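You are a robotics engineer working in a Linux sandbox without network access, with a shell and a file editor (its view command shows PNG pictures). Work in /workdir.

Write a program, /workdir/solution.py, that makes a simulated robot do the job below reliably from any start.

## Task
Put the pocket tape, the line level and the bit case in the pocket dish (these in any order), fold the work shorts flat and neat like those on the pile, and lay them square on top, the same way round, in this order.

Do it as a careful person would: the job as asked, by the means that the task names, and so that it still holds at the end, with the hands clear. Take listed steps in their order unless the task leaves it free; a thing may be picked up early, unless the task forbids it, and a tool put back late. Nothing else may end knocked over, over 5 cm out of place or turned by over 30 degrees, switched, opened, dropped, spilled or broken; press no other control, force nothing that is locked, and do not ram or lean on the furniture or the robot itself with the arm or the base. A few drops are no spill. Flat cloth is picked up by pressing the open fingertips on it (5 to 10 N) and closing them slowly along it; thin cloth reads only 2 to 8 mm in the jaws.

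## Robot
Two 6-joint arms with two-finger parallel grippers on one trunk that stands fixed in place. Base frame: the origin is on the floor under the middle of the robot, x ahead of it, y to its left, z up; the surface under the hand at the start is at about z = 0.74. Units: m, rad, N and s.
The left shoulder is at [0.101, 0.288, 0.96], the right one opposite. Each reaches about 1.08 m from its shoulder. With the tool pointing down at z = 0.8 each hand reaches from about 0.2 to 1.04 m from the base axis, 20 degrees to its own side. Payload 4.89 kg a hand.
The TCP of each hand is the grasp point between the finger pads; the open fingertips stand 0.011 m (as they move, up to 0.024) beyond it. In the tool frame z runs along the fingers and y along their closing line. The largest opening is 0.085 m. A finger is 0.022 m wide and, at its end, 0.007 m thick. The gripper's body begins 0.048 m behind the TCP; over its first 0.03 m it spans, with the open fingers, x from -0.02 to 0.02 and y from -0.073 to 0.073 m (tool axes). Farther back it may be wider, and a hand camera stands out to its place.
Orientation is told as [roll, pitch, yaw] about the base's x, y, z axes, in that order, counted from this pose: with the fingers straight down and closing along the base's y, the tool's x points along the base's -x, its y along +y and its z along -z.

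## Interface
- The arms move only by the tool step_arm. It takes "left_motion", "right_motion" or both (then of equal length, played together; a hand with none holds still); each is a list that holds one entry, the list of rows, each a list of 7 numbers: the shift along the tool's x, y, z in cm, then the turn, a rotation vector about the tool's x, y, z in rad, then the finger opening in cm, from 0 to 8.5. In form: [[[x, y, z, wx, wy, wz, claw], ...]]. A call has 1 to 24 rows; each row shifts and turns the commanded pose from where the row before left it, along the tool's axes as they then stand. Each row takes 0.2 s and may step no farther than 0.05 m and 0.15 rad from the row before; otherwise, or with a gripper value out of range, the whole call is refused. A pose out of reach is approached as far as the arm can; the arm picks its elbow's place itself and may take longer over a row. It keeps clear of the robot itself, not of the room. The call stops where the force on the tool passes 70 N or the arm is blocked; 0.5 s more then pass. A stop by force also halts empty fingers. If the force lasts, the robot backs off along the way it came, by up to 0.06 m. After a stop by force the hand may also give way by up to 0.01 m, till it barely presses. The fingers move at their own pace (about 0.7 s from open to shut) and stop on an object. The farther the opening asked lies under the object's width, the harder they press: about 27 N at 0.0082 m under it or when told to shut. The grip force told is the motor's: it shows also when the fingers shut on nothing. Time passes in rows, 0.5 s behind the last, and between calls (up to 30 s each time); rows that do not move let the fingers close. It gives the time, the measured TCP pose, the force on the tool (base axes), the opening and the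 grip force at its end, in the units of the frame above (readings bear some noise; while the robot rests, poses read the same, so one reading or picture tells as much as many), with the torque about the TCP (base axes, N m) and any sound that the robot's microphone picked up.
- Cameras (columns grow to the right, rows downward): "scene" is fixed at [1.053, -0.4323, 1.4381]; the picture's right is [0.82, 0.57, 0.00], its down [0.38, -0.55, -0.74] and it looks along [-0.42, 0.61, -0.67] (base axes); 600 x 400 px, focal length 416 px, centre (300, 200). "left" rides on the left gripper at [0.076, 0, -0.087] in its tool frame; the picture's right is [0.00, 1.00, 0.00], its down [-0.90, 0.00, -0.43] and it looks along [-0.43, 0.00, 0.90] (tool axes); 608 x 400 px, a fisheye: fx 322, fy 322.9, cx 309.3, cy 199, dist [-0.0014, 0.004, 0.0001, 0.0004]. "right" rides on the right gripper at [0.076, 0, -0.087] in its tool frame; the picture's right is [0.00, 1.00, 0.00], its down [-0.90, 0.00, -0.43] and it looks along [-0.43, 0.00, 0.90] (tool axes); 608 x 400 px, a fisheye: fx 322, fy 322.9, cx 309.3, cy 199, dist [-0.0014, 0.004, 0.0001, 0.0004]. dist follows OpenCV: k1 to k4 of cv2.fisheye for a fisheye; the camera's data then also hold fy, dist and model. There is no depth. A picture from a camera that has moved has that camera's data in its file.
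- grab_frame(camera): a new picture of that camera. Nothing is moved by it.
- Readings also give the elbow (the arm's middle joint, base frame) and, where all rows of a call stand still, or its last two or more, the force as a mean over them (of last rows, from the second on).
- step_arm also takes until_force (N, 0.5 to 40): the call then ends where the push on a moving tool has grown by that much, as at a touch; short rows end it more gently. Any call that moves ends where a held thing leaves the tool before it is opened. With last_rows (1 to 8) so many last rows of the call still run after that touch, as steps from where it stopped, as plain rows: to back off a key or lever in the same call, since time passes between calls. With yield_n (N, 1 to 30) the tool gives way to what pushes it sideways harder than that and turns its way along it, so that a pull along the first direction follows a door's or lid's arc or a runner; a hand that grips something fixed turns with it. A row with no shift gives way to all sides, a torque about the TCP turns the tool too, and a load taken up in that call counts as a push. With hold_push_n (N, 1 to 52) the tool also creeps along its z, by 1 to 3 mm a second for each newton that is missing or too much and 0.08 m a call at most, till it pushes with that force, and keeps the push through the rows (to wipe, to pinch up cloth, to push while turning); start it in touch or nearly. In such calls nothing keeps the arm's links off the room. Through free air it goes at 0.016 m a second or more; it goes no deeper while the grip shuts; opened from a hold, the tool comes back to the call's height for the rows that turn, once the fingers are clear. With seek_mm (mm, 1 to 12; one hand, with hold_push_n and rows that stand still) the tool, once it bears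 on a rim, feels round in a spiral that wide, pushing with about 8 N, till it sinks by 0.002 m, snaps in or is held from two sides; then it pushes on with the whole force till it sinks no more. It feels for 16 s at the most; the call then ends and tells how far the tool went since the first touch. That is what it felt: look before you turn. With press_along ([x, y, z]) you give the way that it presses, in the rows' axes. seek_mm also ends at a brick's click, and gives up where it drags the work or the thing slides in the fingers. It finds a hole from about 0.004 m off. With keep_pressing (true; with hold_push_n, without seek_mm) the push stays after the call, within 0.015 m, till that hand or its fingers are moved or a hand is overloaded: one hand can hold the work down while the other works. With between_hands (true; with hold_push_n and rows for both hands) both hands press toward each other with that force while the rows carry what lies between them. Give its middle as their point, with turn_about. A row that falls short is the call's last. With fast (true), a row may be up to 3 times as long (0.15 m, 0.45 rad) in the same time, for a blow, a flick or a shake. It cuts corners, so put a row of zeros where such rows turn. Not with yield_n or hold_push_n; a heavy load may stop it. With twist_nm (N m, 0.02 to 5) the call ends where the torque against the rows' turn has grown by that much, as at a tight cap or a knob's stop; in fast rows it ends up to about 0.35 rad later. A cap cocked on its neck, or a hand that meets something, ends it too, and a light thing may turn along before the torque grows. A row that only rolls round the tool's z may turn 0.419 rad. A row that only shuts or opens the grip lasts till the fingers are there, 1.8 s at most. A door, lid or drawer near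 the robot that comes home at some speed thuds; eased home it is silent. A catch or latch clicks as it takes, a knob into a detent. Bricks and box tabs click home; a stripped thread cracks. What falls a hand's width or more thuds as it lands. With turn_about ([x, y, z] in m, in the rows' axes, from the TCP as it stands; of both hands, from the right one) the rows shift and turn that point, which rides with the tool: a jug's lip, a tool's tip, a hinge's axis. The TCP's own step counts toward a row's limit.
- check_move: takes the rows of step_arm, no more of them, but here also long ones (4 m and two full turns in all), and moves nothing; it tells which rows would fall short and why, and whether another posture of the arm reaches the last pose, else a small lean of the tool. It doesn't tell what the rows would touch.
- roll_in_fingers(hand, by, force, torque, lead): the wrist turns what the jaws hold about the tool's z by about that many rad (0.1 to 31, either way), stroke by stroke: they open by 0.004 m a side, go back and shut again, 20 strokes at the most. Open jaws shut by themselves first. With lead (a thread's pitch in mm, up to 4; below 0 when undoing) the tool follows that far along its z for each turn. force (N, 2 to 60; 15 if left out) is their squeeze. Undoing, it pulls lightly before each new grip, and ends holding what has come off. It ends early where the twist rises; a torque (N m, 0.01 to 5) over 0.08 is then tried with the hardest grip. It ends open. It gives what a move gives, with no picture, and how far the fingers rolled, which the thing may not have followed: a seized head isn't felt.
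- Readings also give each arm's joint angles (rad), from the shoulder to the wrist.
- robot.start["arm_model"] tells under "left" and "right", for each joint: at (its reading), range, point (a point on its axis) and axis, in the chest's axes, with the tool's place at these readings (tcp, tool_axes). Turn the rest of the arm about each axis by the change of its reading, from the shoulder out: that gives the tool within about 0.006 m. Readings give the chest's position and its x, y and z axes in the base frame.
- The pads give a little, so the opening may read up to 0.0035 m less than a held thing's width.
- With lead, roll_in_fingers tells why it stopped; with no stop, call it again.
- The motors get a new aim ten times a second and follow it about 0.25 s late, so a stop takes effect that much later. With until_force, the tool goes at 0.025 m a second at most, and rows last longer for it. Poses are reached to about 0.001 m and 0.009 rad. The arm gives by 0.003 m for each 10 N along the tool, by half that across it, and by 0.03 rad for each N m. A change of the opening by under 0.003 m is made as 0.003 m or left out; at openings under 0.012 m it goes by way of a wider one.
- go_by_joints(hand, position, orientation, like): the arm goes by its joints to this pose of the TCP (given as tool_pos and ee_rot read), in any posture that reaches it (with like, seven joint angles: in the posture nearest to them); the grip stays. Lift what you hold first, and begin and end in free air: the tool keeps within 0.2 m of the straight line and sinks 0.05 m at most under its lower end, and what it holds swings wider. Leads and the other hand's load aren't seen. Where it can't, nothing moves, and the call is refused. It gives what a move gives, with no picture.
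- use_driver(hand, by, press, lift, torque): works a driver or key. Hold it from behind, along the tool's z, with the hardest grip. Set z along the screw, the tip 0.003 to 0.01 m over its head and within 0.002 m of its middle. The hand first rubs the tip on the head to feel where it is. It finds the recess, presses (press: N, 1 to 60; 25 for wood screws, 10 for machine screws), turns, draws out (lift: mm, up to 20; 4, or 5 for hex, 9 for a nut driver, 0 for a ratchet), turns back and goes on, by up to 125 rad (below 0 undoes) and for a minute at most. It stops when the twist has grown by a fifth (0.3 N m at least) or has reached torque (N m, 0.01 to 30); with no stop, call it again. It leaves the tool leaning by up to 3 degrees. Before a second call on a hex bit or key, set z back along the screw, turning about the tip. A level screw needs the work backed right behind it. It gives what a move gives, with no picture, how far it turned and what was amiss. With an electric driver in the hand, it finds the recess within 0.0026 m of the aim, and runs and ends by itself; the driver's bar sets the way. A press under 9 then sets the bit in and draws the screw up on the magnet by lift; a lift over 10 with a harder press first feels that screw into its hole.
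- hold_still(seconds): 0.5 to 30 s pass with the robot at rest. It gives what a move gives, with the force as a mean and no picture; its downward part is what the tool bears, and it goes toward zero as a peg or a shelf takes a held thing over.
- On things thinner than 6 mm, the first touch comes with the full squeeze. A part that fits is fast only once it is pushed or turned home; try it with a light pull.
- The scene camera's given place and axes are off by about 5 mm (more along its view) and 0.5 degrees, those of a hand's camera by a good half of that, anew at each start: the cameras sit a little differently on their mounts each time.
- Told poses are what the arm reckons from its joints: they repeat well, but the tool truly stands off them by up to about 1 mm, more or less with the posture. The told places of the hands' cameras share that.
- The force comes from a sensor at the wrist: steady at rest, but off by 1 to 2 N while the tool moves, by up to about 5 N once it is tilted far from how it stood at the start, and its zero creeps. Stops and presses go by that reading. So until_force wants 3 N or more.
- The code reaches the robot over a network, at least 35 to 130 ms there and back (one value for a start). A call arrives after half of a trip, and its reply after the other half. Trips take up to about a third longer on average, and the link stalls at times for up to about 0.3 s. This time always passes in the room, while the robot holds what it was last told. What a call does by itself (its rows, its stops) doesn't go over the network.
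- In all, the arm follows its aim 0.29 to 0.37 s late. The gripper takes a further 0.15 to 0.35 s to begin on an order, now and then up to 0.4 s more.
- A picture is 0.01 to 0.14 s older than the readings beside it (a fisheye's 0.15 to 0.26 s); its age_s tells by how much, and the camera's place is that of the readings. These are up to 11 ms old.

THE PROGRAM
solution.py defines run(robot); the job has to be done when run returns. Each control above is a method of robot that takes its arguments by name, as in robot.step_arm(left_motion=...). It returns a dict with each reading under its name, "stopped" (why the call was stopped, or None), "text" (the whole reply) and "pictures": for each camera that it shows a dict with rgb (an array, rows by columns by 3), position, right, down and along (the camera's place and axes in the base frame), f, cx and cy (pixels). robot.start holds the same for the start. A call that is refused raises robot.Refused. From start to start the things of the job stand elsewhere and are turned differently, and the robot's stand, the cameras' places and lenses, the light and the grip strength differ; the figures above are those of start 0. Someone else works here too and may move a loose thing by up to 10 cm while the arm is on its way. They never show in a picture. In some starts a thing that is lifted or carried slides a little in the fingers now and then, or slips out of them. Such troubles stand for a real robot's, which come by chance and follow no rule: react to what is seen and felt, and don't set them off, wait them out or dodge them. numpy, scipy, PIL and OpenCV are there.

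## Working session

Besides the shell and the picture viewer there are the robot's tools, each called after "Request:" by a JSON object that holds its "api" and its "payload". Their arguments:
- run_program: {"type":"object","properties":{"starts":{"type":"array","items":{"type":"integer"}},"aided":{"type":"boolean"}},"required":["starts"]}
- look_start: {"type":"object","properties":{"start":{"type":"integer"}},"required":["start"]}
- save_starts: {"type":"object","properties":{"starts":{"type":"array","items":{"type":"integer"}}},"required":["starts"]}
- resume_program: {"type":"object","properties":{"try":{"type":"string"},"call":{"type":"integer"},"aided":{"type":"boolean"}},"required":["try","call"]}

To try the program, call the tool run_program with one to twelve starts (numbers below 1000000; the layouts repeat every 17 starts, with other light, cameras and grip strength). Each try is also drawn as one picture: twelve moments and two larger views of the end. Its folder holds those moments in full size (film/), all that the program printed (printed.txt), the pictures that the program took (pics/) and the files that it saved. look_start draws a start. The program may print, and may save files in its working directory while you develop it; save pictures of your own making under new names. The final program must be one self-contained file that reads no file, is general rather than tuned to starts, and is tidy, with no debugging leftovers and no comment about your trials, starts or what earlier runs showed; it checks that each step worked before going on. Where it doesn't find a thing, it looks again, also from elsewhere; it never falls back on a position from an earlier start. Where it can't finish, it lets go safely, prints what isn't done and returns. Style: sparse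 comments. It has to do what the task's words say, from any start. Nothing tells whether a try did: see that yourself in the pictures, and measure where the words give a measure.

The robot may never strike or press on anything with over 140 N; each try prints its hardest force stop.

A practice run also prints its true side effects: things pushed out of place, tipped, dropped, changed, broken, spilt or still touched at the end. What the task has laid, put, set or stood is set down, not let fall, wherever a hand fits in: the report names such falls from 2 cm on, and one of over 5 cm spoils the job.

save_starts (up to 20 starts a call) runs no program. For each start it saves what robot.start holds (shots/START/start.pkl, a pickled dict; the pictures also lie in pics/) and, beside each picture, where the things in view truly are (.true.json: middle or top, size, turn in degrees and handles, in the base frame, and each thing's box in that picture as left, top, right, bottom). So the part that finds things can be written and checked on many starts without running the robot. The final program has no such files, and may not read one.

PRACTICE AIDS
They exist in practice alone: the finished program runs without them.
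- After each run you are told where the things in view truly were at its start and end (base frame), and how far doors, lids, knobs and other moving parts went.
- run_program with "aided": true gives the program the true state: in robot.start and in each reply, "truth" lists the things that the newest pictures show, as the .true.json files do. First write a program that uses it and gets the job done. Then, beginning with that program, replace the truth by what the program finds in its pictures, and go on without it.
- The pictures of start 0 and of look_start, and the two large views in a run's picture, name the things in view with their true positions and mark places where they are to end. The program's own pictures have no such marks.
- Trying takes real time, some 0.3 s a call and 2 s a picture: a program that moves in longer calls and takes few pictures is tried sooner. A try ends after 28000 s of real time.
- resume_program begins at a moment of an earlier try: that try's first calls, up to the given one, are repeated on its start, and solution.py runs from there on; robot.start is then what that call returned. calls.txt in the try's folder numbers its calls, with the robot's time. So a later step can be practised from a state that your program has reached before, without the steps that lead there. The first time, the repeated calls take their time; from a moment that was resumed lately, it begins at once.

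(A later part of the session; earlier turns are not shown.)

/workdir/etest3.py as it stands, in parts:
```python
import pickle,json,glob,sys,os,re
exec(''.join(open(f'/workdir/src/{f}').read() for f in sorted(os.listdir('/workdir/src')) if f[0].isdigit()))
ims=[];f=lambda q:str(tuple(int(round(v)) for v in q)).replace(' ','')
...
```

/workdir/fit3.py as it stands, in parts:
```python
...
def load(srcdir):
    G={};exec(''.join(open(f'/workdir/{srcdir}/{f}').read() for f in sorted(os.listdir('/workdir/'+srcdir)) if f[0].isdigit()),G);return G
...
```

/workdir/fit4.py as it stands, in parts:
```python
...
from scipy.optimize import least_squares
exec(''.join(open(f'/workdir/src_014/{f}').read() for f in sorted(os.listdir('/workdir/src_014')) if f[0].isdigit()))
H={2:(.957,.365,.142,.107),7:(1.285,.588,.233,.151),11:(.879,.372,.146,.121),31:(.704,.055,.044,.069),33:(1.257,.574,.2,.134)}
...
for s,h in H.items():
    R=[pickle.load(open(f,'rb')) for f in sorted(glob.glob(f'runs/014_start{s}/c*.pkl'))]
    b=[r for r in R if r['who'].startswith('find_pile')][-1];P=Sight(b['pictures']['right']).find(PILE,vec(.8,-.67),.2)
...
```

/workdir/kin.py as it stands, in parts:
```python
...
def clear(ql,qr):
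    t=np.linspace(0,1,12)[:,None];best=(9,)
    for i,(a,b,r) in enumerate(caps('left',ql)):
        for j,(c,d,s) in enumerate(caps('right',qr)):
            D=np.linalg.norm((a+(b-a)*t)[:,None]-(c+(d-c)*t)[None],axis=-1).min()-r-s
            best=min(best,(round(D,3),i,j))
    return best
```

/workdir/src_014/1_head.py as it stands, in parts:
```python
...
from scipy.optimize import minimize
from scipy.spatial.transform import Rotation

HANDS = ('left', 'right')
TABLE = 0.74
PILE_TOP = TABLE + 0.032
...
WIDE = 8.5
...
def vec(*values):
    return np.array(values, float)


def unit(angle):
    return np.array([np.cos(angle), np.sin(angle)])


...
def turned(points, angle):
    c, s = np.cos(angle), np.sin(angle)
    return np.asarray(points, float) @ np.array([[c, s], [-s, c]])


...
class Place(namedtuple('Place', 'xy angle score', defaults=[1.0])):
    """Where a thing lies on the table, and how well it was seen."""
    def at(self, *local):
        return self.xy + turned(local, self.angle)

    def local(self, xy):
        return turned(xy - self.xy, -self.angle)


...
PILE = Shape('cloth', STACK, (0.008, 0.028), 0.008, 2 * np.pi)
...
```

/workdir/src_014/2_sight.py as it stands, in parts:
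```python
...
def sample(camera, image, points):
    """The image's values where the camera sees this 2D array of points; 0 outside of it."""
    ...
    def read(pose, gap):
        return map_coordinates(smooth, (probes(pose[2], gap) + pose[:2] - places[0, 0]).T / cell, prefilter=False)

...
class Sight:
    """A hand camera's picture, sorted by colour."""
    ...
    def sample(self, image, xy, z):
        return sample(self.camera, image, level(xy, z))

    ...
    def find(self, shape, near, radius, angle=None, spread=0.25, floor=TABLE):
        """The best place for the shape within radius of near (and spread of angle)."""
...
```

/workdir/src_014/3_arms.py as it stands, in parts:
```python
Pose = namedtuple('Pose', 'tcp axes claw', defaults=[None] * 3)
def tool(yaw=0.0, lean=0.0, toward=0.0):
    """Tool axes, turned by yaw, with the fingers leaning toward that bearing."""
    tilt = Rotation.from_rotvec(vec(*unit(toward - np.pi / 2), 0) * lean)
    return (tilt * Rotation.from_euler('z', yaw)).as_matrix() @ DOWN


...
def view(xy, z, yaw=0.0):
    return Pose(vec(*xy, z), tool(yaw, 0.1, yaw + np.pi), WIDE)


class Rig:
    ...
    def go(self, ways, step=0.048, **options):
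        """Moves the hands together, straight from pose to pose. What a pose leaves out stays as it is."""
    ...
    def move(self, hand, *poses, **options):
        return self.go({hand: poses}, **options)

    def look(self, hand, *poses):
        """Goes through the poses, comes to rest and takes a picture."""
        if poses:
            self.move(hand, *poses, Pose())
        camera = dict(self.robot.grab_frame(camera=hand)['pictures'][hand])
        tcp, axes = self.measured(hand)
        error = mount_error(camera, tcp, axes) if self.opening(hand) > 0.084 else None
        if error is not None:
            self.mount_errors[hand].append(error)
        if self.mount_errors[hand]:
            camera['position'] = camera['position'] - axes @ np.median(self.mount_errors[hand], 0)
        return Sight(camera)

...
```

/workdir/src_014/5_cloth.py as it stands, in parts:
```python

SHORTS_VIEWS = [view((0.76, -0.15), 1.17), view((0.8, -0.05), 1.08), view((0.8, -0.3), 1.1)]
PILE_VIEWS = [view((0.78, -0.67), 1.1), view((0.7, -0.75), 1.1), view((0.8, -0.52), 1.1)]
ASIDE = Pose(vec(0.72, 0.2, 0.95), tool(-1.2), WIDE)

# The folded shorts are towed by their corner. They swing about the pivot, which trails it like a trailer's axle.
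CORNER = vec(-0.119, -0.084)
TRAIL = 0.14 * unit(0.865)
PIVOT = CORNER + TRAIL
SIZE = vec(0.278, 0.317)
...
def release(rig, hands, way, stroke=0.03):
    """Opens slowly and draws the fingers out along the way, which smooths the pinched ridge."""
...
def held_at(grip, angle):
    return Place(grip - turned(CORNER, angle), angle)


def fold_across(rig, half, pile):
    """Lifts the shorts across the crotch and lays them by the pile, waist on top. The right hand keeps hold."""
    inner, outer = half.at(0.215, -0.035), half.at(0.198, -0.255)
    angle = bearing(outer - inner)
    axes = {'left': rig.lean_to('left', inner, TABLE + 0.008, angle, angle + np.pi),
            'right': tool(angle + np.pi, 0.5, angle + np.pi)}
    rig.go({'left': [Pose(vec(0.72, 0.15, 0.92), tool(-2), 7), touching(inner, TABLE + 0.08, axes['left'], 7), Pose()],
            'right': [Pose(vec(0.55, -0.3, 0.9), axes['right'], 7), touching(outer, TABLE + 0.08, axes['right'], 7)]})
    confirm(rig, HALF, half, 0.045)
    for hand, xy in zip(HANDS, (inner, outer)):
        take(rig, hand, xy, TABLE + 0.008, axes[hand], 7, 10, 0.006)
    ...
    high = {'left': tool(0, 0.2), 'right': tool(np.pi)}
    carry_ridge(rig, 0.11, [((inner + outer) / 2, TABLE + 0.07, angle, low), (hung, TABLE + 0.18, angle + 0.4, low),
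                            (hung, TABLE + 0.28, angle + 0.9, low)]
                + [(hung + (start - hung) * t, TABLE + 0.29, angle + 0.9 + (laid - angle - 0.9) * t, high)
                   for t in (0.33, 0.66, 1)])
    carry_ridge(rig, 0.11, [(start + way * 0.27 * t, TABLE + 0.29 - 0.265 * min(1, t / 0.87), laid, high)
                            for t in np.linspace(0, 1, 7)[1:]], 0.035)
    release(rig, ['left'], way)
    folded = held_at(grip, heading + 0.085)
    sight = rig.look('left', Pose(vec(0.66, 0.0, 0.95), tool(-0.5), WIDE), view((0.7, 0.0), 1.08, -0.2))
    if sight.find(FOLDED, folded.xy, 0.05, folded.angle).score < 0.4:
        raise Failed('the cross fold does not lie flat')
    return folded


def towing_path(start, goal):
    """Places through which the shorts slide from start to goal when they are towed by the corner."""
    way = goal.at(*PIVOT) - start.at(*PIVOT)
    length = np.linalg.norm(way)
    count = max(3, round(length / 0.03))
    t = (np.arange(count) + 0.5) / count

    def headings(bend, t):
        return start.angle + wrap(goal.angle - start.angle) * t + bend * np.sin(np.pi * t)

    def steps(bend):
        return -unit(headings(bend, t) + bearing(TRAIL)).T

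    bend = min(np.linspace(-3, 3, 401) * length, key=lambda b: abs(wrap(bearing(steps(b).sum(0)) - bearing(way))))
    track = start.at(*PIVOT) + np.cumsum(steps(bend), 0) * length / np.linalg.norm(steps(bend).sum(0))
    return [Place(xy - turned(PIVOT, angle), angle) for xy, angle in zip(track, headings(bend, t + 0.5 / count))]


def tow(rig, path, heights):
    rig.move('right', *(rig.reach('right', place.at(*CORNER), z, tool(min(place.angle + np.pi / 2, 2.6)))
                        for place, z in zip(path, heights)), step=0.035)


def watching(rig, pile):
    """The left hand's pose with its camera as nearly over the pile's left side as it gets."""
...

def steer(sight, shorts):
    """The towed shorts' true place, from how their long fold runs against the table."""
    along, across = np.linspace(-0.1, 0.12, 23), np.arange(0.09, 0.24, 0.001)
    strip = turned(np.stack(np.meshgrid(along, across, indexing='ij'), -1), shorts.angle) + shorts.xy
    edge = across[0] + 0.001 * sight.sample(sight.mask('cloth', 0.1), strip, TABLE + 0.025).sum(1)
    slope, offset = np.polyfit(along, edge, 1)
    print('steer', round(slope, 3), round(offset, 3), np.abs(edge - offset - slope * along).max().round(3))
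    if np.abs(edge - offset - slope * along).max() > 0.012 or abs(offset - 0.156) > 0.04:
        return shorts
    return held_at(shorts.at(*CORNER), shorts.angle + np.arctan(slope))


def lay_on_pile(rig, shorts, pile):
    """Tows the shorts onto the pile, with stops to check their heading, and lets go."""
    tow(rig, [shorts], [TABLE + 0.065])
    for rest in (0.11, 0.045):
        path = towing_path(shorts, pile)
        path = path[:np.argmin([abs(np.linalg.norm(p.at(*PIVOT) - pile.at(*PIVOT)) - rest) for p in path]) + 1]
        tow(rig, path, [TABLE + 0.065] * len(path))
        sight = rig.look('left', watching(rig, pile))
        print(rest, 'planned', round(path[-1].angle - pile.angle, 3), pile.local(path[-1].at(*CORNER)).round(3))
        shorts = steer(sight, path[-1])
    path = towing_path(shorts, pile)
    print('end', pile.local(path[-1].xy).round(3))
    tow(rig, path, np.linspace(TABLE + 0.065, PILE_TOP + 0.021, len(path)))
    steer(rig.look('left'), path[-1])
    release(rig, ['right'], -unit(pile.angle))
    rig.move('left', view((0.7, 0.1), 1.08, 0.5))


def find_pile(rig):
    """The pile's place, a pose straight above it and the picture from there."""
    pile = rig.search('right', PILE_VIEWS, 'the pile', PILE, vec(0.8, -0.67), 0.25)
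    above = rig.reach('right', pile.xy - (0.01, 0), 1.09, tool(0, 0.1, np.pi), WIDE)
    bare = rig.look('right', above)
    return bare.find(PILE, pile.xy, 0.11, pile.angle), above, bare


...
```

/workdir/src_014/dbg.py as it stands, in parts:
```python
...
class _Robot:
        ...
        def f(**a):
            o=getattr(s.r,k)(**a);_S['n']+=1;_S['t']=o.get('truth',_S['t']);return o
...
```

```bash
cd /workdir && python3 - <<'E'
p='/workdir/src/5_cloth.py';s=open(p).read()
s=s.replace("CORNER = vec(-0.119, -0.084)\nTRAIL = 0.14 * unit(0.865)","CORNER = vec(-0.119, -0.089)\nTRAIL = 0.18 * unit(0.845)")
s=s.replace("half.at(0.215, -0.035), half.at(0.198, -0.255)","half.at(0.208, -0.035), half.at(0.195, -0.255)").replace("heading + 0.085","heading + 0.055")
s=s.replace("view((0.8, -0.05), 1.08), view((0.8, -0.3), 1.1)]","view((0.82, -0.1), 1.1), view((0.8, -0.3), 1.1)]").replace("ASIDE = Pose(vec(0.72, 0.2, 0.95), tool(-1.2), WIDE)","ASIDE = Pose(vec(0.7, 0.3, 0.97), tool(-0.6), WIDE)")
a=s.index("def steer");b=s.index("def find_pile")
s=s[:a]+'''def steer(sight, shorts):
    """The towed shorts' place, put right by how their long fold runs against the table."""
    along, across = np.linspace(-0.09, 0.1, 20), np.arange(0.09, 0.23, 0.001)
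    strip = np.stack(np.meshgrid(along, across, indexing='ij'), -1)
    seen = shorts
    for _ in range(2):
        colour = sight.sample(sight.saturation, seen.xy + turned(strip, seen.angle), TABLE + 0.014)
        edge = across[0] + 0.001 * (colour > 0.6 * np.median(colour[:, :20])).sum(1)
        slope, offset, *_ = theilslopes(edge, along)
        seen = held_at(shorts.at(*CORNER), seen.angle + np.arctan(slope))
    print('steer', round(seen.angle - shorts.angle, 3), round(offset, 3), np.median(np.abs(edge - offset - slope * along)).round(4))
    straight = np.median(np.abs(edge - offset - slope * along)) < 0.004
    return seen if straight and abs(offset - SIZE[1] / 2) < 0.03 else shorts


def lay_on_pile(rig, shorts, pile):
    """Tows the shorts onto the pile, with a stop to check their heading, and lets go."""
    path = [shorts] + towing_path(shorts, pile)[:-4]
    tow(rig, path, [TABLE + 0.065] * len(path))
    print('planned', round(path[-1].angle - pile.angle, 3))
    path = towing_path(steer(rig.look('left', watching(rig, pile)), path[-1]), pile)
    print('end', pile.local(path[-1].xy).round(3))
    tow(rig, path, [TABLE + 0.065] * (len(path) - 2) + [PILE_TOP + 0.028, PILE_TOP + 0.021])
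    release(rig, ['right'], -unit(pile.angle))
    rig.move('left', view((0.7, 0.15), 1.08, 0.5))


'''+s[b:]
s=s.replace("count = max(3, round(length / 0.03))","count = max(3, round(length / 0.028))")
open(p,'w').write(s)
p='/workdir/src/1_head.py';s=open(p).read()
s=s.replace("from scipy.spatial.transform import Rotation\n","from scipy.spatial.transform import Rotation\nfrom scipy.stats import theilslopes\n");open(p,'w').write(s)
E
cat > stest2.py <<'E'
import pickle,json,glob,sys,os,re
exec(''.join(open(f'/workdir/src/{f}').read() for f in sorted(os.listdir('/workdir/src')) if f[0].isdigit()))
H={2:.365,7:.588,11:.372,31:.055,33:.574}
for s,h in H.items():
    R=[pickle.load(open(f,'rb')) for f in sorted(glob.glob(f'runs/014_start{s}/c*.pkl'))]
    b=[r for r in R if r['who'].startswith('find_pile')][-1];P=Sight(b['pictures']['right']).find(PILE,vec(.8,-.67),.2)
    r=[r for r in R if r['who'].startswith('lay_on')][0];tcp,axes,_=r['aim']['right'];g=(tcp+axes[:,2]*.024)[:2];S=Sight(r['pictures']['left'])
    print(s,[round(steer(S,held_at(g,P.angle+h+e)).angle-P.angle-h,3) for e in(-.15,0,.15)])
E
python3 stest2.py; python3 - <<'E'
import os,pickle,kin
exec(''.join(open(f'/workdir/src/{f}').read() for f in sorted(os.listdir('/workdir/src')) if f[0].isdigit()))
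ql,e=kin.ik('left',ASIDE.tcp,ASIDE.axes)
for v in SHORTS_VIEWS:
    qr,e2=kin.ik('right',v.tcp,v.axes);print(kin.clear(ql,qr),e,e2)
P,R,pts=kin.fk('left',ql,True);print(np.round(pts,2))
for x,y,a in((.755,-.673,-1),(.86,-.70,3),(.79,-.72,-17),(.88,-.73,-17),(.75,-.73,19),(.87,-.62,19)):
    pile=Place(vec(x,y),np.radians(a));p=towing_path(held_at(vec(.9,y+.33),1.005),pile);q=p[-5]
    print(x,y,a,len(p),'pause',round(q.angle-pile.angle,2),pile.local(q.at(*CORNER)).round(3),'NL',pile.local(q.at(-.13,.156)).round(3),'max x',max(t.at(*CORNER)[0] for t in p).round(2),max(t.at(.14,-.04)[0] for t in p).round(2),'end',pile.local(p[-1].xy).round(3))
E
```

```text
steer 0.191 0.151 0.0005
steer 0.05 0.148 0.001
steer -0.1 0.148 0.001
2 [np.float64(0.041), np.float64(0.05), np.float64(0.05)]
steer 0.207 0.144 0.0003
steer 0.06 0.142 0.001
steer -0.092 0.144 0.0005
7 [np.float64(0.057), np.float64(0.06), np.float64(0.058)]
steer 0.217 0.146 0.0018
steer 0.065 0.14 0.001
steer -0.093 0.143 0.0008
11 [np.float64(0.067), np.float64(0.065), np.float64(0.057)]
steer 0.23 0.143 0.0012
steer 0.079 0.14 0.0013
steer -0.072 0.142 0.001
31 [np.float64(0.08), np.float64(0.079), np.float64(0.078)]
steer 0.197 0.144 0.0005
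steer 0.05 0.144 0.0005
steer -0.103 0.145 0.0007
33 [np.float64(0.047), np.float64(0.05), np.float64(0.047)]
(np.float64(0.365), 4, 5) 1.2083908383281127e-10 7.590397499361306e-09
(np.float64(0.33), 5, 5) 1.2083908383281127e-10 0.012711871994963935
(np.float64(0.444), 0, 0) 1.2083908383281127e-10 1.40261564077158e-10
[[0.06 0.42 0.96]
 [0.06 0.28 0.96]
 [0.23 0.42 1.35]
 [0.6  0.42 1.21]
 [0.6  0.3  1.21]
 [0.7  0.3  1.11]]
0.755 -0.673 -1 17 pause 0.27 [-0.016 -0.021] NL [-0.092  0.213] max x 0.9 1.03 end [-0.001  0.   ]
0.86 -0.7 3 16 pause 0.47 [ 0.01  -0.024] NL [-0.111  0.19 ] max x 0.94 1.08 end [-0.  0.]
0.79 -0.72 -17 16 pause 0.61 [ 0.029 -0.021] NL [-0.121  0.173] max x 0.93 1.07 end [-0.001 -0.   ]
0.88 -0.73 -17 16 pause 0.82 [ 0.054 -0.016] NL [-0.133  0.142] max x 1.01 1.13 end [-0. -0.]
0.75 -0.73 19 17 pause -0.04 [-0.046 -0.001] NL [-0.048  0.244] max x 0.89 1.02 end [-0.  0.]
0.87 -0.62 19 16 pause 0.25 [-0.016 -0.018] NL [-0.086  0.217] max x 0.91 1.06 end [ 0.001 -0.   ]
```

```bash
cd /workdir && ls && ls src && cat build.sh && wc -l src/*.py
```

```text
build.sh
cmp.py
cstat.py
dry.py
dry2.py
etest.py
etest2.py
etest3.py
exp1.py
exp2.py
exp3.py
exp4.py
fit.py
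fit2.py
fit3.py
fit4.py
ftest.py
ftest2.py
ftest3.py
geo.py
itest.py
kin.py
lib0.py
lib1.py
mont.py
pics
ptest.py
runs
shots
show.py
solution.py
src
src_014
src_old1
start0
stest.py
stest2.py
t1.py
v
vw.py
wtest.py
1_head.py
2_sight.py
3_arms.py
4_items.py
5_cloth.py
6_run.py
dbg.py
dev.py
#!/bin/bash
cd /workdir
cat src/[1-6]_*.py > solution.py
for x in "$@"; do cat src/$x.py >> solution.py; done
python3 -c "compile(open('solution.py').read(),'s','exec')" && wc -l solution.py
   91 src/1_head.py
  129 src/2_sight.py
  147 src/3_arms.py
  118 src/4_items.py
  249 src/5_cloth.py
   18 src/6_run.py
   31 src/dbg.py
   26 src/dev.py
  809 total
```

```bash
cd /workdir && cat src/1_head.py src/2_sight.py
```

```text
"""Puts the pocket things in the dish, folds the work shorts and lays them on the pile."""
from collections import namedtuple
from contextlib import suppress
from itertools import product, zip_longest

import cv2
import numpy as np
from scipy.ndimage import binary_fill_holes, map_coordinates, spline_filter
from scipy.optimize import minimize
from scipy.spatial.transform import Rotation
from scipy.stats import theilslopes

HANDS = ('left', 'right')
TABLE = 0.74
PILE_TOP = TABLE + 0.032
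DISH_FLOOR, DISH_RIM = TABLE + 0.004, TABLE + 0.03
WIDE = 8.5
ARM = 0.806
SEEN = 0.6
DOWN = np.diag([-1.0, 1.0, -1.0])
UP = np.array([0.0, 0.0, 1.0])


class Failed(Exception):
    """A step can't be finished."""


def vec(*values):
    return np.array(values, float)


def unit(angle):
    return np.array([np.cos(angle), np.sin(angle)])


def bearing(v):
    return np.arctan2(v[1], v[0])


def turned(points, angle):
    c, s = np.cos(angle), np.sin(angle)
    return np.asarray(points, float) @ np.array([[c, s], [-s, c]])


def wrap(angle, period=2 * np.pi):
    return (angle + period / 2) % period - period / 2


class Place(namedtuple('Place', 'xy angle score', defaults=[1.0])):
    """Where a thing lies on the table, and how well it was seen."""

    def at(self, *local):
        return self.xy + turned(local, self.angle)

    def local(self, xy):
        return turned(xy - self.xy, -self.angle)


def box(length, width, chamfer):
    a, b, c = length / 2, width / 2, chamfer
    side = np.array([(a - c, -b), (a, c - b), (a, b - c), (a - c, b)])
    return np.vstack([side, -side])


# Outlines run counterclockwise. The shorts' x runs from the hem to the waist.
Shape = namedtuple('Shape', 'colour outline heights grain period')
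SEAM = np.array([(0.188, 0.0), (0.178, 0.011), (0.16, 0.018), (0.0, 0.034), (0.0, 0.316), (0.168, 0.3),
                 (0.188, 0.283), (0.23, 0.28), (0.28, 0.269), (0.33, 0.251), (0.38, 0.229), (0.437, 0.197),
                 (0.478, 0.197)])
STACK = np.array([(-0.134, 0.156), (-0.136, -0.118), (-0.104, -0.135), (0.046, -0.151), (0.06, -0.135),
                  (0.06, -0.059), (0.093, -0.044), (0.131, -0.044), (0.134, 0.156)])
OPEN = Shape('cloth', np.vstack([SEAM * (1, -1), SEAM[:0:-1]]), (0.004, 0.008), 0.008, 2 * np.pi)
HALF = Shape('cloth', np.vstack([SEAM * (1, -1), (0.478, 0.0)]), (0.006, 0.018), 0.008, 2 * np.pi)
FOLDED = Shape('cloth', STACK, (0.008, 0.024), 0.008, 2 * np.pi)
PILE = Shape('cloth', STACK, (0.008, 0.028), 0.008, 2 * np.pi)
DISH = Shape('red', box(0.17, 0.12, 0.008), (0.002, 0.03), 0.004, np.pi)

# Each thing has its slot along the dish and its turn there. The level goes in first, across the middle.
Item = namedtuple('Item', 'shape length width slot turn')
ITEMS = {
    'line level': Item(Shape('orange', box(0.075, 0.016, 0.001), (0.002, 0.018), 0.003, np.pi),
                       0.075, 0.016, 0.0, np.pi / 2),
    'pocket tape': Item(Shape('yellow', box(0.051, 0.048, 0.009), (0.004, 0.022), 0.003, np.pi / 2),
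                        0.051, 0.051, -0.045, 0.0),
    'bit case': Item(Shape('blue', box(0.052, 0.03, 0.001), (0.002, 0.018), 0.003, np.pi),
                     0.052, 0.03, 0.045, 0.0),
}

# Hue range in degrees, and the least saturations to try, with the table taken as white.
COLOURS = {'cloth': (22, 52, (0.12, 0.08)), 'yellow': (33, 62, (0.3, 0.18)), 'orange': (14, 31, (0.3,)),
           'red': (-15, 14, (0.3,)), 'blue': (-170, -120, (0.17,))}


def rim(outline, spacing):
    """Evenly spaced points on an outline, and their outward normals."""
    sides = np.roll(outline, -1, 0) - outline
    lengths = np.linalg.norm(sides, axis=1)
    ends = np.cumsum(lengths)
    way = np.arange(spacing / 2, ends[-1], spacing)
    k = np.searchsorted(ends, way)
    along = sides[k] / lengths[k, None]
    return outline[k] + along * (way - ends[k] + lengths[k])[:, None], along[:, ::-1] * (1, -1)


def grid(middle, radius, cell):
    steps = np.arange(-round(radius / cell), round(radius / cell) + 1) * cell
    return np.stack(np.meshgrid(steps, steps, indexing='ij'), -1) + middle


def sample(camera, image, points):
    """The image's values where the camera sees this 2D array of points; 0 outside of it."""
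    ray = points - camera['position']
    x, y = ray @ camera['right'], ray @ camera['down']
    r = np.hypot(x, y) + 1e-9
    t = np.arctan2(r, ray @ camera['along'])
    scale = t * np.polyval([*camera['dist'][::-1], 1], t * t) / r
    u, v = camera['cx'] + camera['f'] * scale * x, camera['cy'] + camera['fy'] * scale * y
    return cv2.remap(image.astype(np.float32), u.astype(np.float32), v.astype(np.float32), cv2.INTER_LINEAR)


def level(xy, z):
    return np.concatenate([xy, np.full(np.shape(xy)[:-1] + (1,), z)], -1)


def mount_error(camera, tcp, axes):
    """How far the wide open fingertips appear from their true place, in tool axes; None if the two disagree."""
    shade = np.log(cv2.GaussianBlur(camera['rgb'].max(2).astype(np.float32), (0, 0), 1) + 20)
    shifts = grid((0, 0), 0.008, 0.0002)
    found = []
    for side in (-1, 1):
        edge = [(vec(x, side * 0.0425), vec(0, side)) for x in np.linspace(-0.006, 0.006, 5)]
        edge += [(vec(0.0085, side * y), vec(-1, 0)) for y in np.linspace(0.044, 0.048, 5)]
        contrast = sum(sign * sample(camera, shade, tcp + level(shifts + p - sign * 0.0006 * inward, 0.011) @ axes.T)
                       for p, inward in edge for sign in (1, -1))
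        found.append(shifts.reshape(-1, 2)[contrast.argmax()])
    return vec(*np.mean(found, 0), 0) if (np.abs(found[0] - found[1]) < (0.0015, 0.005)).all() else None


def match(shape, plan, places, angles):
    """Fits the outline to a plan that is +1 on the thing, -1 beside it and 0 where it can't be told."""
    cell = shape.grain / 2
    points, normals = rim(shape.outline, shape.grain)
    signs = np.repeat([1.0, -1.0], len(points))
    half = int(np.linalg.norm(points, axis=1).max() / cell) + 5
    smooth = spline_filter(plan)

    def probes(angle, gap):
        return turned(np.vstack([points - normals * gap, points + normals * gap]), angle)

    def read(pose, gap):
        return map_coordinates(smooth, (probes(pose[2], gap) + pose[:2] - places[0, 0]).T / cell, prefilter=False)

    best = (-np.inf,)
    for angle in angles:
        kernel = np.zeros((2 * half + 1,) * 2, np.float32)
        np.add.at(kernel, tuple(np.rint(probes(angle, 3 * cell) / cell + half).astype(int).T), signs)
        _, score, _, (j, i) = cv2.minMaxLoc(cv2.matchTemplate(plan, kernel, cv2.TM_CCORR))
        best = max(best, (score, *places[i + half, j + half], angle))
    simplex = best[1:] + np.vstack([np.zeros(3), np.diag([cell, cell, 2 / half])])
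    pose = minimize(lambda p: -signs @ (read(p, cell) + read(p, 2 * cell)), simplex[0], method='Nelder-Mead',
                    options={'initial_simplex': simplex, 'xatol': 1e-4, 'fatol': 0.01}).x
    values = read(pose, 3 * cell)
    return Place(pose[:2], pose[2], signs @ values / max(np.abs(values).sum(), 0.3 * len(values)))


class Sight:
    """A hand camera's picture, sorted by colour."""

    def __init__(self, camera):
        self.camera = camera
        rgb = cv2.GaussianBlur(camera['rgb'].astype(np.float32), (0, 0), 0.8) + 1
        below = self.sample(rgb, grid(vec(*camera['position'][:2]) + (0.15, 0), 0.35, 0.01), TABLE).reshape(-1, 3)
        lightness = below.min(1)
        white = np.median(below[lightness >= np.percentile(lightness[lightness > 0], 85)], 0)
        hue, self.saturation, value = cv2.split(cv2.cvtColor(rgb / white, cv2.COLOR_RGB2HSV))
        self.hue = wrap(hue, 360)
        dark = (value < 0.33) & (self.saturation < 0.45)
        fingers = cv2.morphologyEx(dark.astype(np.uint8), cv2.MORPH_OPEN, np.ones((5, 5)))
        _, parts = cv2.connectedComponents(cv2.morphologyEx(fingers, cv2.MORPH_CLOSE, np.ones((13, 13))))
        own = np.isin(parts, parts[-1][parts[-1] > 0])
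        self.hidden = cv2.dilate(own.astype(np.uint8), np.ones((9, 9))) > 0
        self.dark = value < 0.15

    def sample(self, image, xy, z):
        return sample(self.camera, image, level(xy, z))

    def mask(self, colour, least):
        low, high, _ = COLOURS[colour]
        mask = (self.hue > low) & (self.hue < high) & (self.saturation > least) & ~self.dark & ~self.hidden
        if colour == 'orange':
            between = cv2.morphologyEx(mask.astype(np.uint8), cv2.MORPH_CLOSE, np.ones((25, 25))) > 0
            mask |= between & (self.hue > 30) & (self.hue < 90) & (self.saturation > 0.25)
        return mask if colour == 'cloth' else binary_fill_holes(mask)

    def clutter(self, xy):
        """1 where anything stands on the table, else 0."""
        coloured = (self.saturation > 0.13) & ~self.hidden
        return np.minimum(*(self.sample(coloured, xy, TABLE + height) for height in (0.002, 0.016)))

    def shadows(self, xy, z):
        """From 0 to 1, how much darker the cloth is at these places than around them."""
        shade = np.log(self.sample(self.camera['rgb'].sum(2), xy, z) + 10)
        lines = np.clip((cv2.GaussianBlur(shade, (0, 0), 3) - cv2.GaussianBlur(shade, (0, 0), 0.8)) / 0.06, 0, 1)
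        return lines * cv2.dilate(self.sample(self.mask('cloth', 0.1), xy, z), np.ones((3, 3)))

    def find(self, shape, near, radius, angle=None, spread=0.25, floor=TABLE):
        """The best place for the shape within radius of near (and spread of angle)."""
        size = np.linalg.norm(shape.outline, axis=1).max()
        step = min(0.2, 2 * shape.grain / size)
        if angle is None:
            angles = np.arange(-0.5, 0.5, step / shape.period) * shape.period
        else:
            angles = angle + np.arange(-round(spread / step), round(spread / step) + 1) * step
        places = grid(near, radius + size + 4 * shape.grain, shape.grain / 2)
        found = []
        for least in COLOURS[shape.colour][2]:
            evidence = np.where(self.mask(shape.colour, least), 1.0, np.where(self.hidden, 0.0, -1.0))
            plan = np.minimum(*(self.sample(evidence, places, floor + height) for height in shape.heights))
            found.append(match(shape, cv2.GaussianBlur(plan, (0, 0), 1.2), places, angles))
        return max(found, key=lambda place: place.score)
```

```bash
cd /workdir && cat src/3_arms.py src/4_items.py
```

```text
Pose = namedtuple('Pose', 'tcp axes claw', defaults=[None] * 3)


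def tool(yaw=0.0, lean=0.0, toward=0.0):
    """Tool axes, turned by yaw, with the fingers leaning toward that bearing."""
    tilt = Rotation.from_rotvec(vec(*unit(toward - np.pi / 2), 0) * lean)
    return (tilt * Rotation.from_euler('z', yaw)).as_matrix() @ DOWN


def finger_length(claw):
    return np.interp(claw, [2, 4, 5, 6, 7, 8.5], [0.024, 0.0225, 0.021, 0.019, 0.0165, 0.011])


def touching(xy, z, axes, claw):
    """The pose that has the fingertips' lowest edge at this place."""
    edge = -0.011 * np.clip(axes[2, 0] / 0.15, -1, 1)
    return Pose(vec(*xy, z) - axes @ (edge, 0, finger_length(claw)), axes, claw)


def view(xy, z, yaw=0.0):
    return Pose(vec(*xy, z), tool(yaw, 0.1, yaw + np.pi), WIDE)


class Rig:
    """Both arms, and the pose that each was last told."""

    def __init__(self, robot):
        self.robot, self.reading = robot, robot.start
        chest = vec(*robot.start['chest position'])
        self.shoulder = {hand: vec(*robot.start['arm_model'][hand]['point'][0][:2], 0) + chest for hand in HANDS}
        self.aim = {hand: Pose(*self.measured(hand), WIDE) for hand in HANDS}
        self.mount_errors = {hand: [] for hand in HANDS}

    def measured(self, hand):
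        axes = Rotation.from_euler('xyz', self.reading[hand + '_ee_rot']).as_matrix() @ DOWN
        return vec(*self.reading[hand + '_tool_pos']), axes

    def opening(self, hand):
        return self.reading[hand + '_opening']

    def tips(self, hand):
        tcp, axes, claw = self.aim[hand]
        return tcp + axes[:, 2] * finger_length(max(claw, self.opening(hand) * 100))

    def stretch(self, hand, pose):
        """The distance that the upper arm and forearm have to span."""
        fingers = pose.axes[:, 2]
        wrist = pose.tcp - 0.242 * fingers - self.shoulder[hand]
        far = np.hypot(*wrist[:2])
        pan = bearing(wrist) + np.arcsin(0.133 / far) * (1 if hand == 'left' else -1)
        pitch = np.arctan2(fingers[:2] @ unit(pan), -fingers[2])
        return np.hypot(np.sqrt(far ** 2 - 0.133 ** 2) - 0.1 * np.cos(pitch), wrist[2] - 0.1 * np.sin(pitch))

    def reach(self, hand, xy, z, axes, claw=0.0):
        """The pose with the fingertips at this place, leaning outward as far as the arm needs."""
        outward = bearing(xy - self.shoulder[hand][:2])
        for lean in np.arange(0, 1.2, 0.02):
            leaning = tool(0, lean, outward) @ DOWN @ axes
            pose = Pose(vec(*xy, z) - leaning[:, 2] * finger_length(claw), leaning, claw)
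            if self.stretch(hand, pose) < ARM:
                return pose
        raise Failed(f'the {hand} hand does not reach that far')

    def lean_to(self, hand, xy, z, yaw, toward):
        """The most upright axes, leaning toward that bearing only, with which the hand gets there."""
        for lean in np.arange(0, 1.0, 0.02):
            if self.stretch(hand, touching(xy, z, tool(yaw, lean, toward), 0)) < ARM + 0.002:
                return tool(yaw, lean, toward)
        raise Failed(f'the {hand} hand does not reach that far')

    def play(self, paths, **options):
        """Takes each hand through its poses, one a row. Tells whether it ended at a touch."""
        for first in range(0, max(map(len, paths.values())), 24):
            motions, before = {}, dict(self.aim)
            for hand, path in paths.items():
                rows = []
                for pose in path[first:first + 24]:
                    tcp, axes, _ = self.aim[hand]
                    turn = Rotation.from_matrix(axes.T @ pose.axes).as_rotvec()
                    rows.append(vec(*100 * axes.T @ (pose.tcp - tcp), *turn, pose.claw).tolist())
                    self.aim[hand] = pose
                motions[hand + '_motion'] = [rows]
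            try:
                self.reading = self.robot.step_arm(**motions, **options)
            except self.robot.Refused as reason:
                self.aim = before
                raise Failed(f'a move was refused: {reason}') from None
            short = max([self.settle(hand, bool(options)) for hand in paths])
            stopped = self.reading['stopped']
            if stopped and 'until_force' in options:
                return True
            if stopped or (short > 0.02 and not options):
                raise Failed(stopped or 'an arm fell short of its aim')
        return False

    def settle(self, hand, by_feel):
        """Takes over the measured pose where the hand did not end at its aim, and tells how far off it was."""
        tcp, axes = self.measured(hand)
        tcp -= vec(*self.reading[hand + '_force']) * (0.00015, 0.00015, 0.0003)
        aim = self.aim[hand]
        miss = np.linalg.norm(tcp - aim.tcp)
        twist = Rotation.from_matrix(aim.axes.T @ axes).magnitude()
        self.aim[hand] = Pose(tcp if by_feel or miss > 0.003 else aim.tcp, axes if twist > 0.04 else aim.axes, aim.claw)
        return miss

    def go(self, ways, step=0.048, **options):
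        """Moves the hands together, straight from pose to pose. What a pose leaves out stays as it is."""
        now = {hand: self.aim[hand] for hand in ways}
        paths = {hand: [] for hand in ways}
        for goals in zip_longest(*ways.values(), fillvalue=Pose()):
            goals = {hand: Pose(*(old if new is None else new for old, new in zip(now[hand], goal)))
                     for hand, goal in zip(ways, goals)}
            shifts = {hand: goals[hand].tcp - now[hand].tcp for hand in ways}
            turns = {hand: Rotation.from_matrix(now[hand].axes.T @ goals[hand].axes).as_rotvec() for hand in ways}
            rows = max(max(np.linalg.norm(shifts[hand]) / step, np.linalg.norm(turns[hand]) / 0.145) for hand in ways)
            for t in np.linspace(0, 1, max(1, int(np.ceil(rows))) + 1)[1:]:
                for hand in ways:
                    axes = now[hand].axes @ Rotation.from_rotvec(turns[hand] * t).as_matrix()
                    paths[hand].append(Pose(now[hand].tcp + shifts[hand] * t, axes, goals[hand].claw))
            now = goals
        return self.play(paths, **options)

    def move(self, hand, *poses, **options):
        return self.go({hand: poses}, **options)

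    def look(self, hand, *poses):
        """Goes through the poses, comes to rest and takes a picture."""
        if poses:
            self.move(hand, *poses, Pose())
        camera = dict(self.robot.grab_frame(camera=hand)['pictures'][hand])
        tcp, axes = self.measured(hand)
        error = mount_error(camera, tcp, axes) if self.opening(hand) > 0.084 else None
        if error is not None:
            self.mount_errors[hand].append(error)
        if self.mount_errors[hand]:
            camera['position'] = camera['position'] - axes @ np.median(self.mount_errors[hand], 0)
        return Sight(camera)

    def search(self, hand, views, name, shape, near, radius, **limits):
        """Looks from one place after another until the thing is seen."""
        for pose in views:
            place = self.look(hand, pose).find(shape, near, radius, **limits)
            if place.score > SEEN:
                return place
        raise Failed(f'cannot find {name}')


ITEM_AREA = vec(0.82, 0.3), 0.3
ITEM_VIEWS = [view((0.78, 0.3), 1.1), view((0.84, 0.2), 1.03), view((0.7, 0.36), 1.05), view((0.74, 0.1), 1.1)]
GRASP, CARRY = TABLE + 0.003, TABLE + 0.051


def survey(rig):
    """A picture from above, the dish, and the things that are seen."""
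    dish, places = None, {}
    for pose in ITEM_VIEWS:
        sight = rig.look('left', pose)
        seen = sight.find(DISH, *ITEM_AREA)
        dish = dish or (seen if seen.score > SEEN else None)
        for name in ITEMS.keys() - places.keys():
            seen = sight.find(ITEMS[name].shape, *ITEM_AREA)
            if seen.score > SEEN:
                places[name] = seen, sight
        if dish and len(places) == len(ITEMS):
            break
    if not dish:
        raise Failed('cannot find the pocket dish')
    return dish, places


def in_dish(outline, place, dish):
    corners = dish.local(place.xy + turned(outline, place.angle))
    return (np.abs(corners) < DISH.outline.max(0) + 0.001).all()


def choose_grasp(item, place, sight):
    """The turn, the shift along the thing and the gap beside it that keep the fingers off its neighbours."""
    finger = np.stack(np.meshgrid(np.linspace(-0.015, 0.015, 11), np.linspace(0, 0.013, 6)), -1)
    room = max(0.0, (item.length - item.width) / 4)

    def crowding(grasp):
        turn, shift, gap = grasp
        tips = np.vstack([(finger + (shift, item.width / 2 + gap)) * (1, side) for side in (-1, 1)])
        return sight.clutter(place.xy + turned(tips, place.angle + turn)).mean() - 5 * gap + 3 * abs(shift)

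    return min(product(np.arange(0, np.pi - 0.1, item.shape.period), (0, room, -room), (0.011, 0.008, 0.005)),
               key=crowding)


def over(rig, xy, z, yaw, claw):
    """The left hand's pose at a small thing. Near the wall the wrist leans away from it."""
    away = np.clip((xy[1] - 0.41) / 0.3, 0, 0.2)
    return rig.reach('left', xy, z, tool(yaw, away, np.pi / 2), claw)


def pick(rig, item, place, sight):
    """Takes the thing by its sides, and gives the hand's yaw and how far from the middle it holds it."""
    turn, shift, gap = choose_grasp(item, place, sight)
    yaw = wrap(place.angle + turn, np.pi)
    offset = unit(place.angle + turn) @ unit(yaw) * shift
    claw = 100 * (item.width + 2 * gap)
    close = rig.look('left', over(rig, place.xy, TABLE + 0.08, yaw, WIDE)).find(item.shape, place.xy, 0.02, place.angle)
    if close.score < SEEN:
        raise Failed('it has been moved')
    yaw += close.angle - place.angle
    xy = close.xy + offset * unit(yaw)
    grip = over(rig, xy, GRASP, yaw, 100 * item.width)
    rig.move('left', Pose(grip.tcp + 0.035 * UP, grip.axes), Pose(claw=claw))
    rig.move('left', Pose(grip.tcp), step=0.005, until_force=5)
    if rig.aim['left'].tcp[2] > grip.tcp[2] + 0.006:
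        raise Failed('the fingers met something')
    rig.move('left', Pose(claw=0), Pose())
    if not 0.01 < rig.opening('left') < item.width + 0.012:
        raise Failed('the fingers missed it')
    rig.move('left', Pose(grip.tcp + (CARRY - GRASP) * UP), step=0.025)
    return yaw, offset


def put(rig, item, dish, yaw, offset):
    """Sets the held thing down in its part of the dish, or else takes it back."""
    def spot(z):
        heading = wrap(dish.angle, np.pi) + item.turn
        heading = yaw + wrap(heading - yaw, np.pi)
        middle = dish.xy + item.slot * unit(wrap(dish.angle, np.pi))
        return over(rig, middle + offset * unit(heading), z, heading, 100 * item.width)._replace(claw=0)

    lifted = rig.aim['left']
    rig.move('left', spot(CARRY), Pose(), step=0.035)
    below = rig.look('left').find(DISH, dish.xy, 0.004, dish.angle, 0)
    if below.score > 0.5 and np.linalg.norm(below.xy - dish.xy) < 0.012:
        rig.move('left', spot(DISH_FLOOR - 0.002), step=0.005, until_force=4)
        # A thing that has slid in the fingers touches down early, but not above the rim.
        if rig.tips('left')[2] < DISH_RIM:
            return
    rig.move('left', spot(CARRY), lifted, step=0.035)
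    raise Failed('it does not go into the dish')


def set_free(rig, hand):
    """Sets down whatever the hand holds, opens a little and rises."""
    if rig.aim[hand].claw == 0 and rig.opening(hand) > 0.002 and rig.tips(hand)[2] > DISH_FLOOR + 0.014:
        rig.move(hand, Pose(rig.aim[hand].tcp - (rig.tips(hand)[2] - GRASP) * UP), step=0.005, until_force=4)
    rig.move(hand, Pose(claw=min(WIDE, 100 * rig.opening(hand) + 1.2)))
    rig.move(hand, Pose(rig.aim[hand].tcp + max(0.0, TABLE + 0.08 - rig.tips(hand)[2]) * UP))


def fill_dish(rig):
    """Puts the pocket things in the dish, and gives the dish and the names of those that are not in it."""
    tries = dict.fromkeys(ITEMS, 0)
    while True:
        dish, places = survey(rig)
        # A thing that keeps lying against the dish's wall counts by its middle part.
        missing = [name for name, item in ITEMS.items() if name not in places
                   or not in_dish(item.shape.outline * (1 if tries[name] < 4 else 0.4), places[name][0], dish)]
        name = next((name for name in missing if name in places and tries[name] < 7), None)
        if name is None:
            return dish, missing
        tries[name] += 1
        try:
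            put(rig, ITEMS[name], dish, *pick(rig, ITEMS[name], *places[name]))
        except Failed as trouble:
            print(f'Once more with the {name}: {trouble}')
        set_free(rig, 'left')
```

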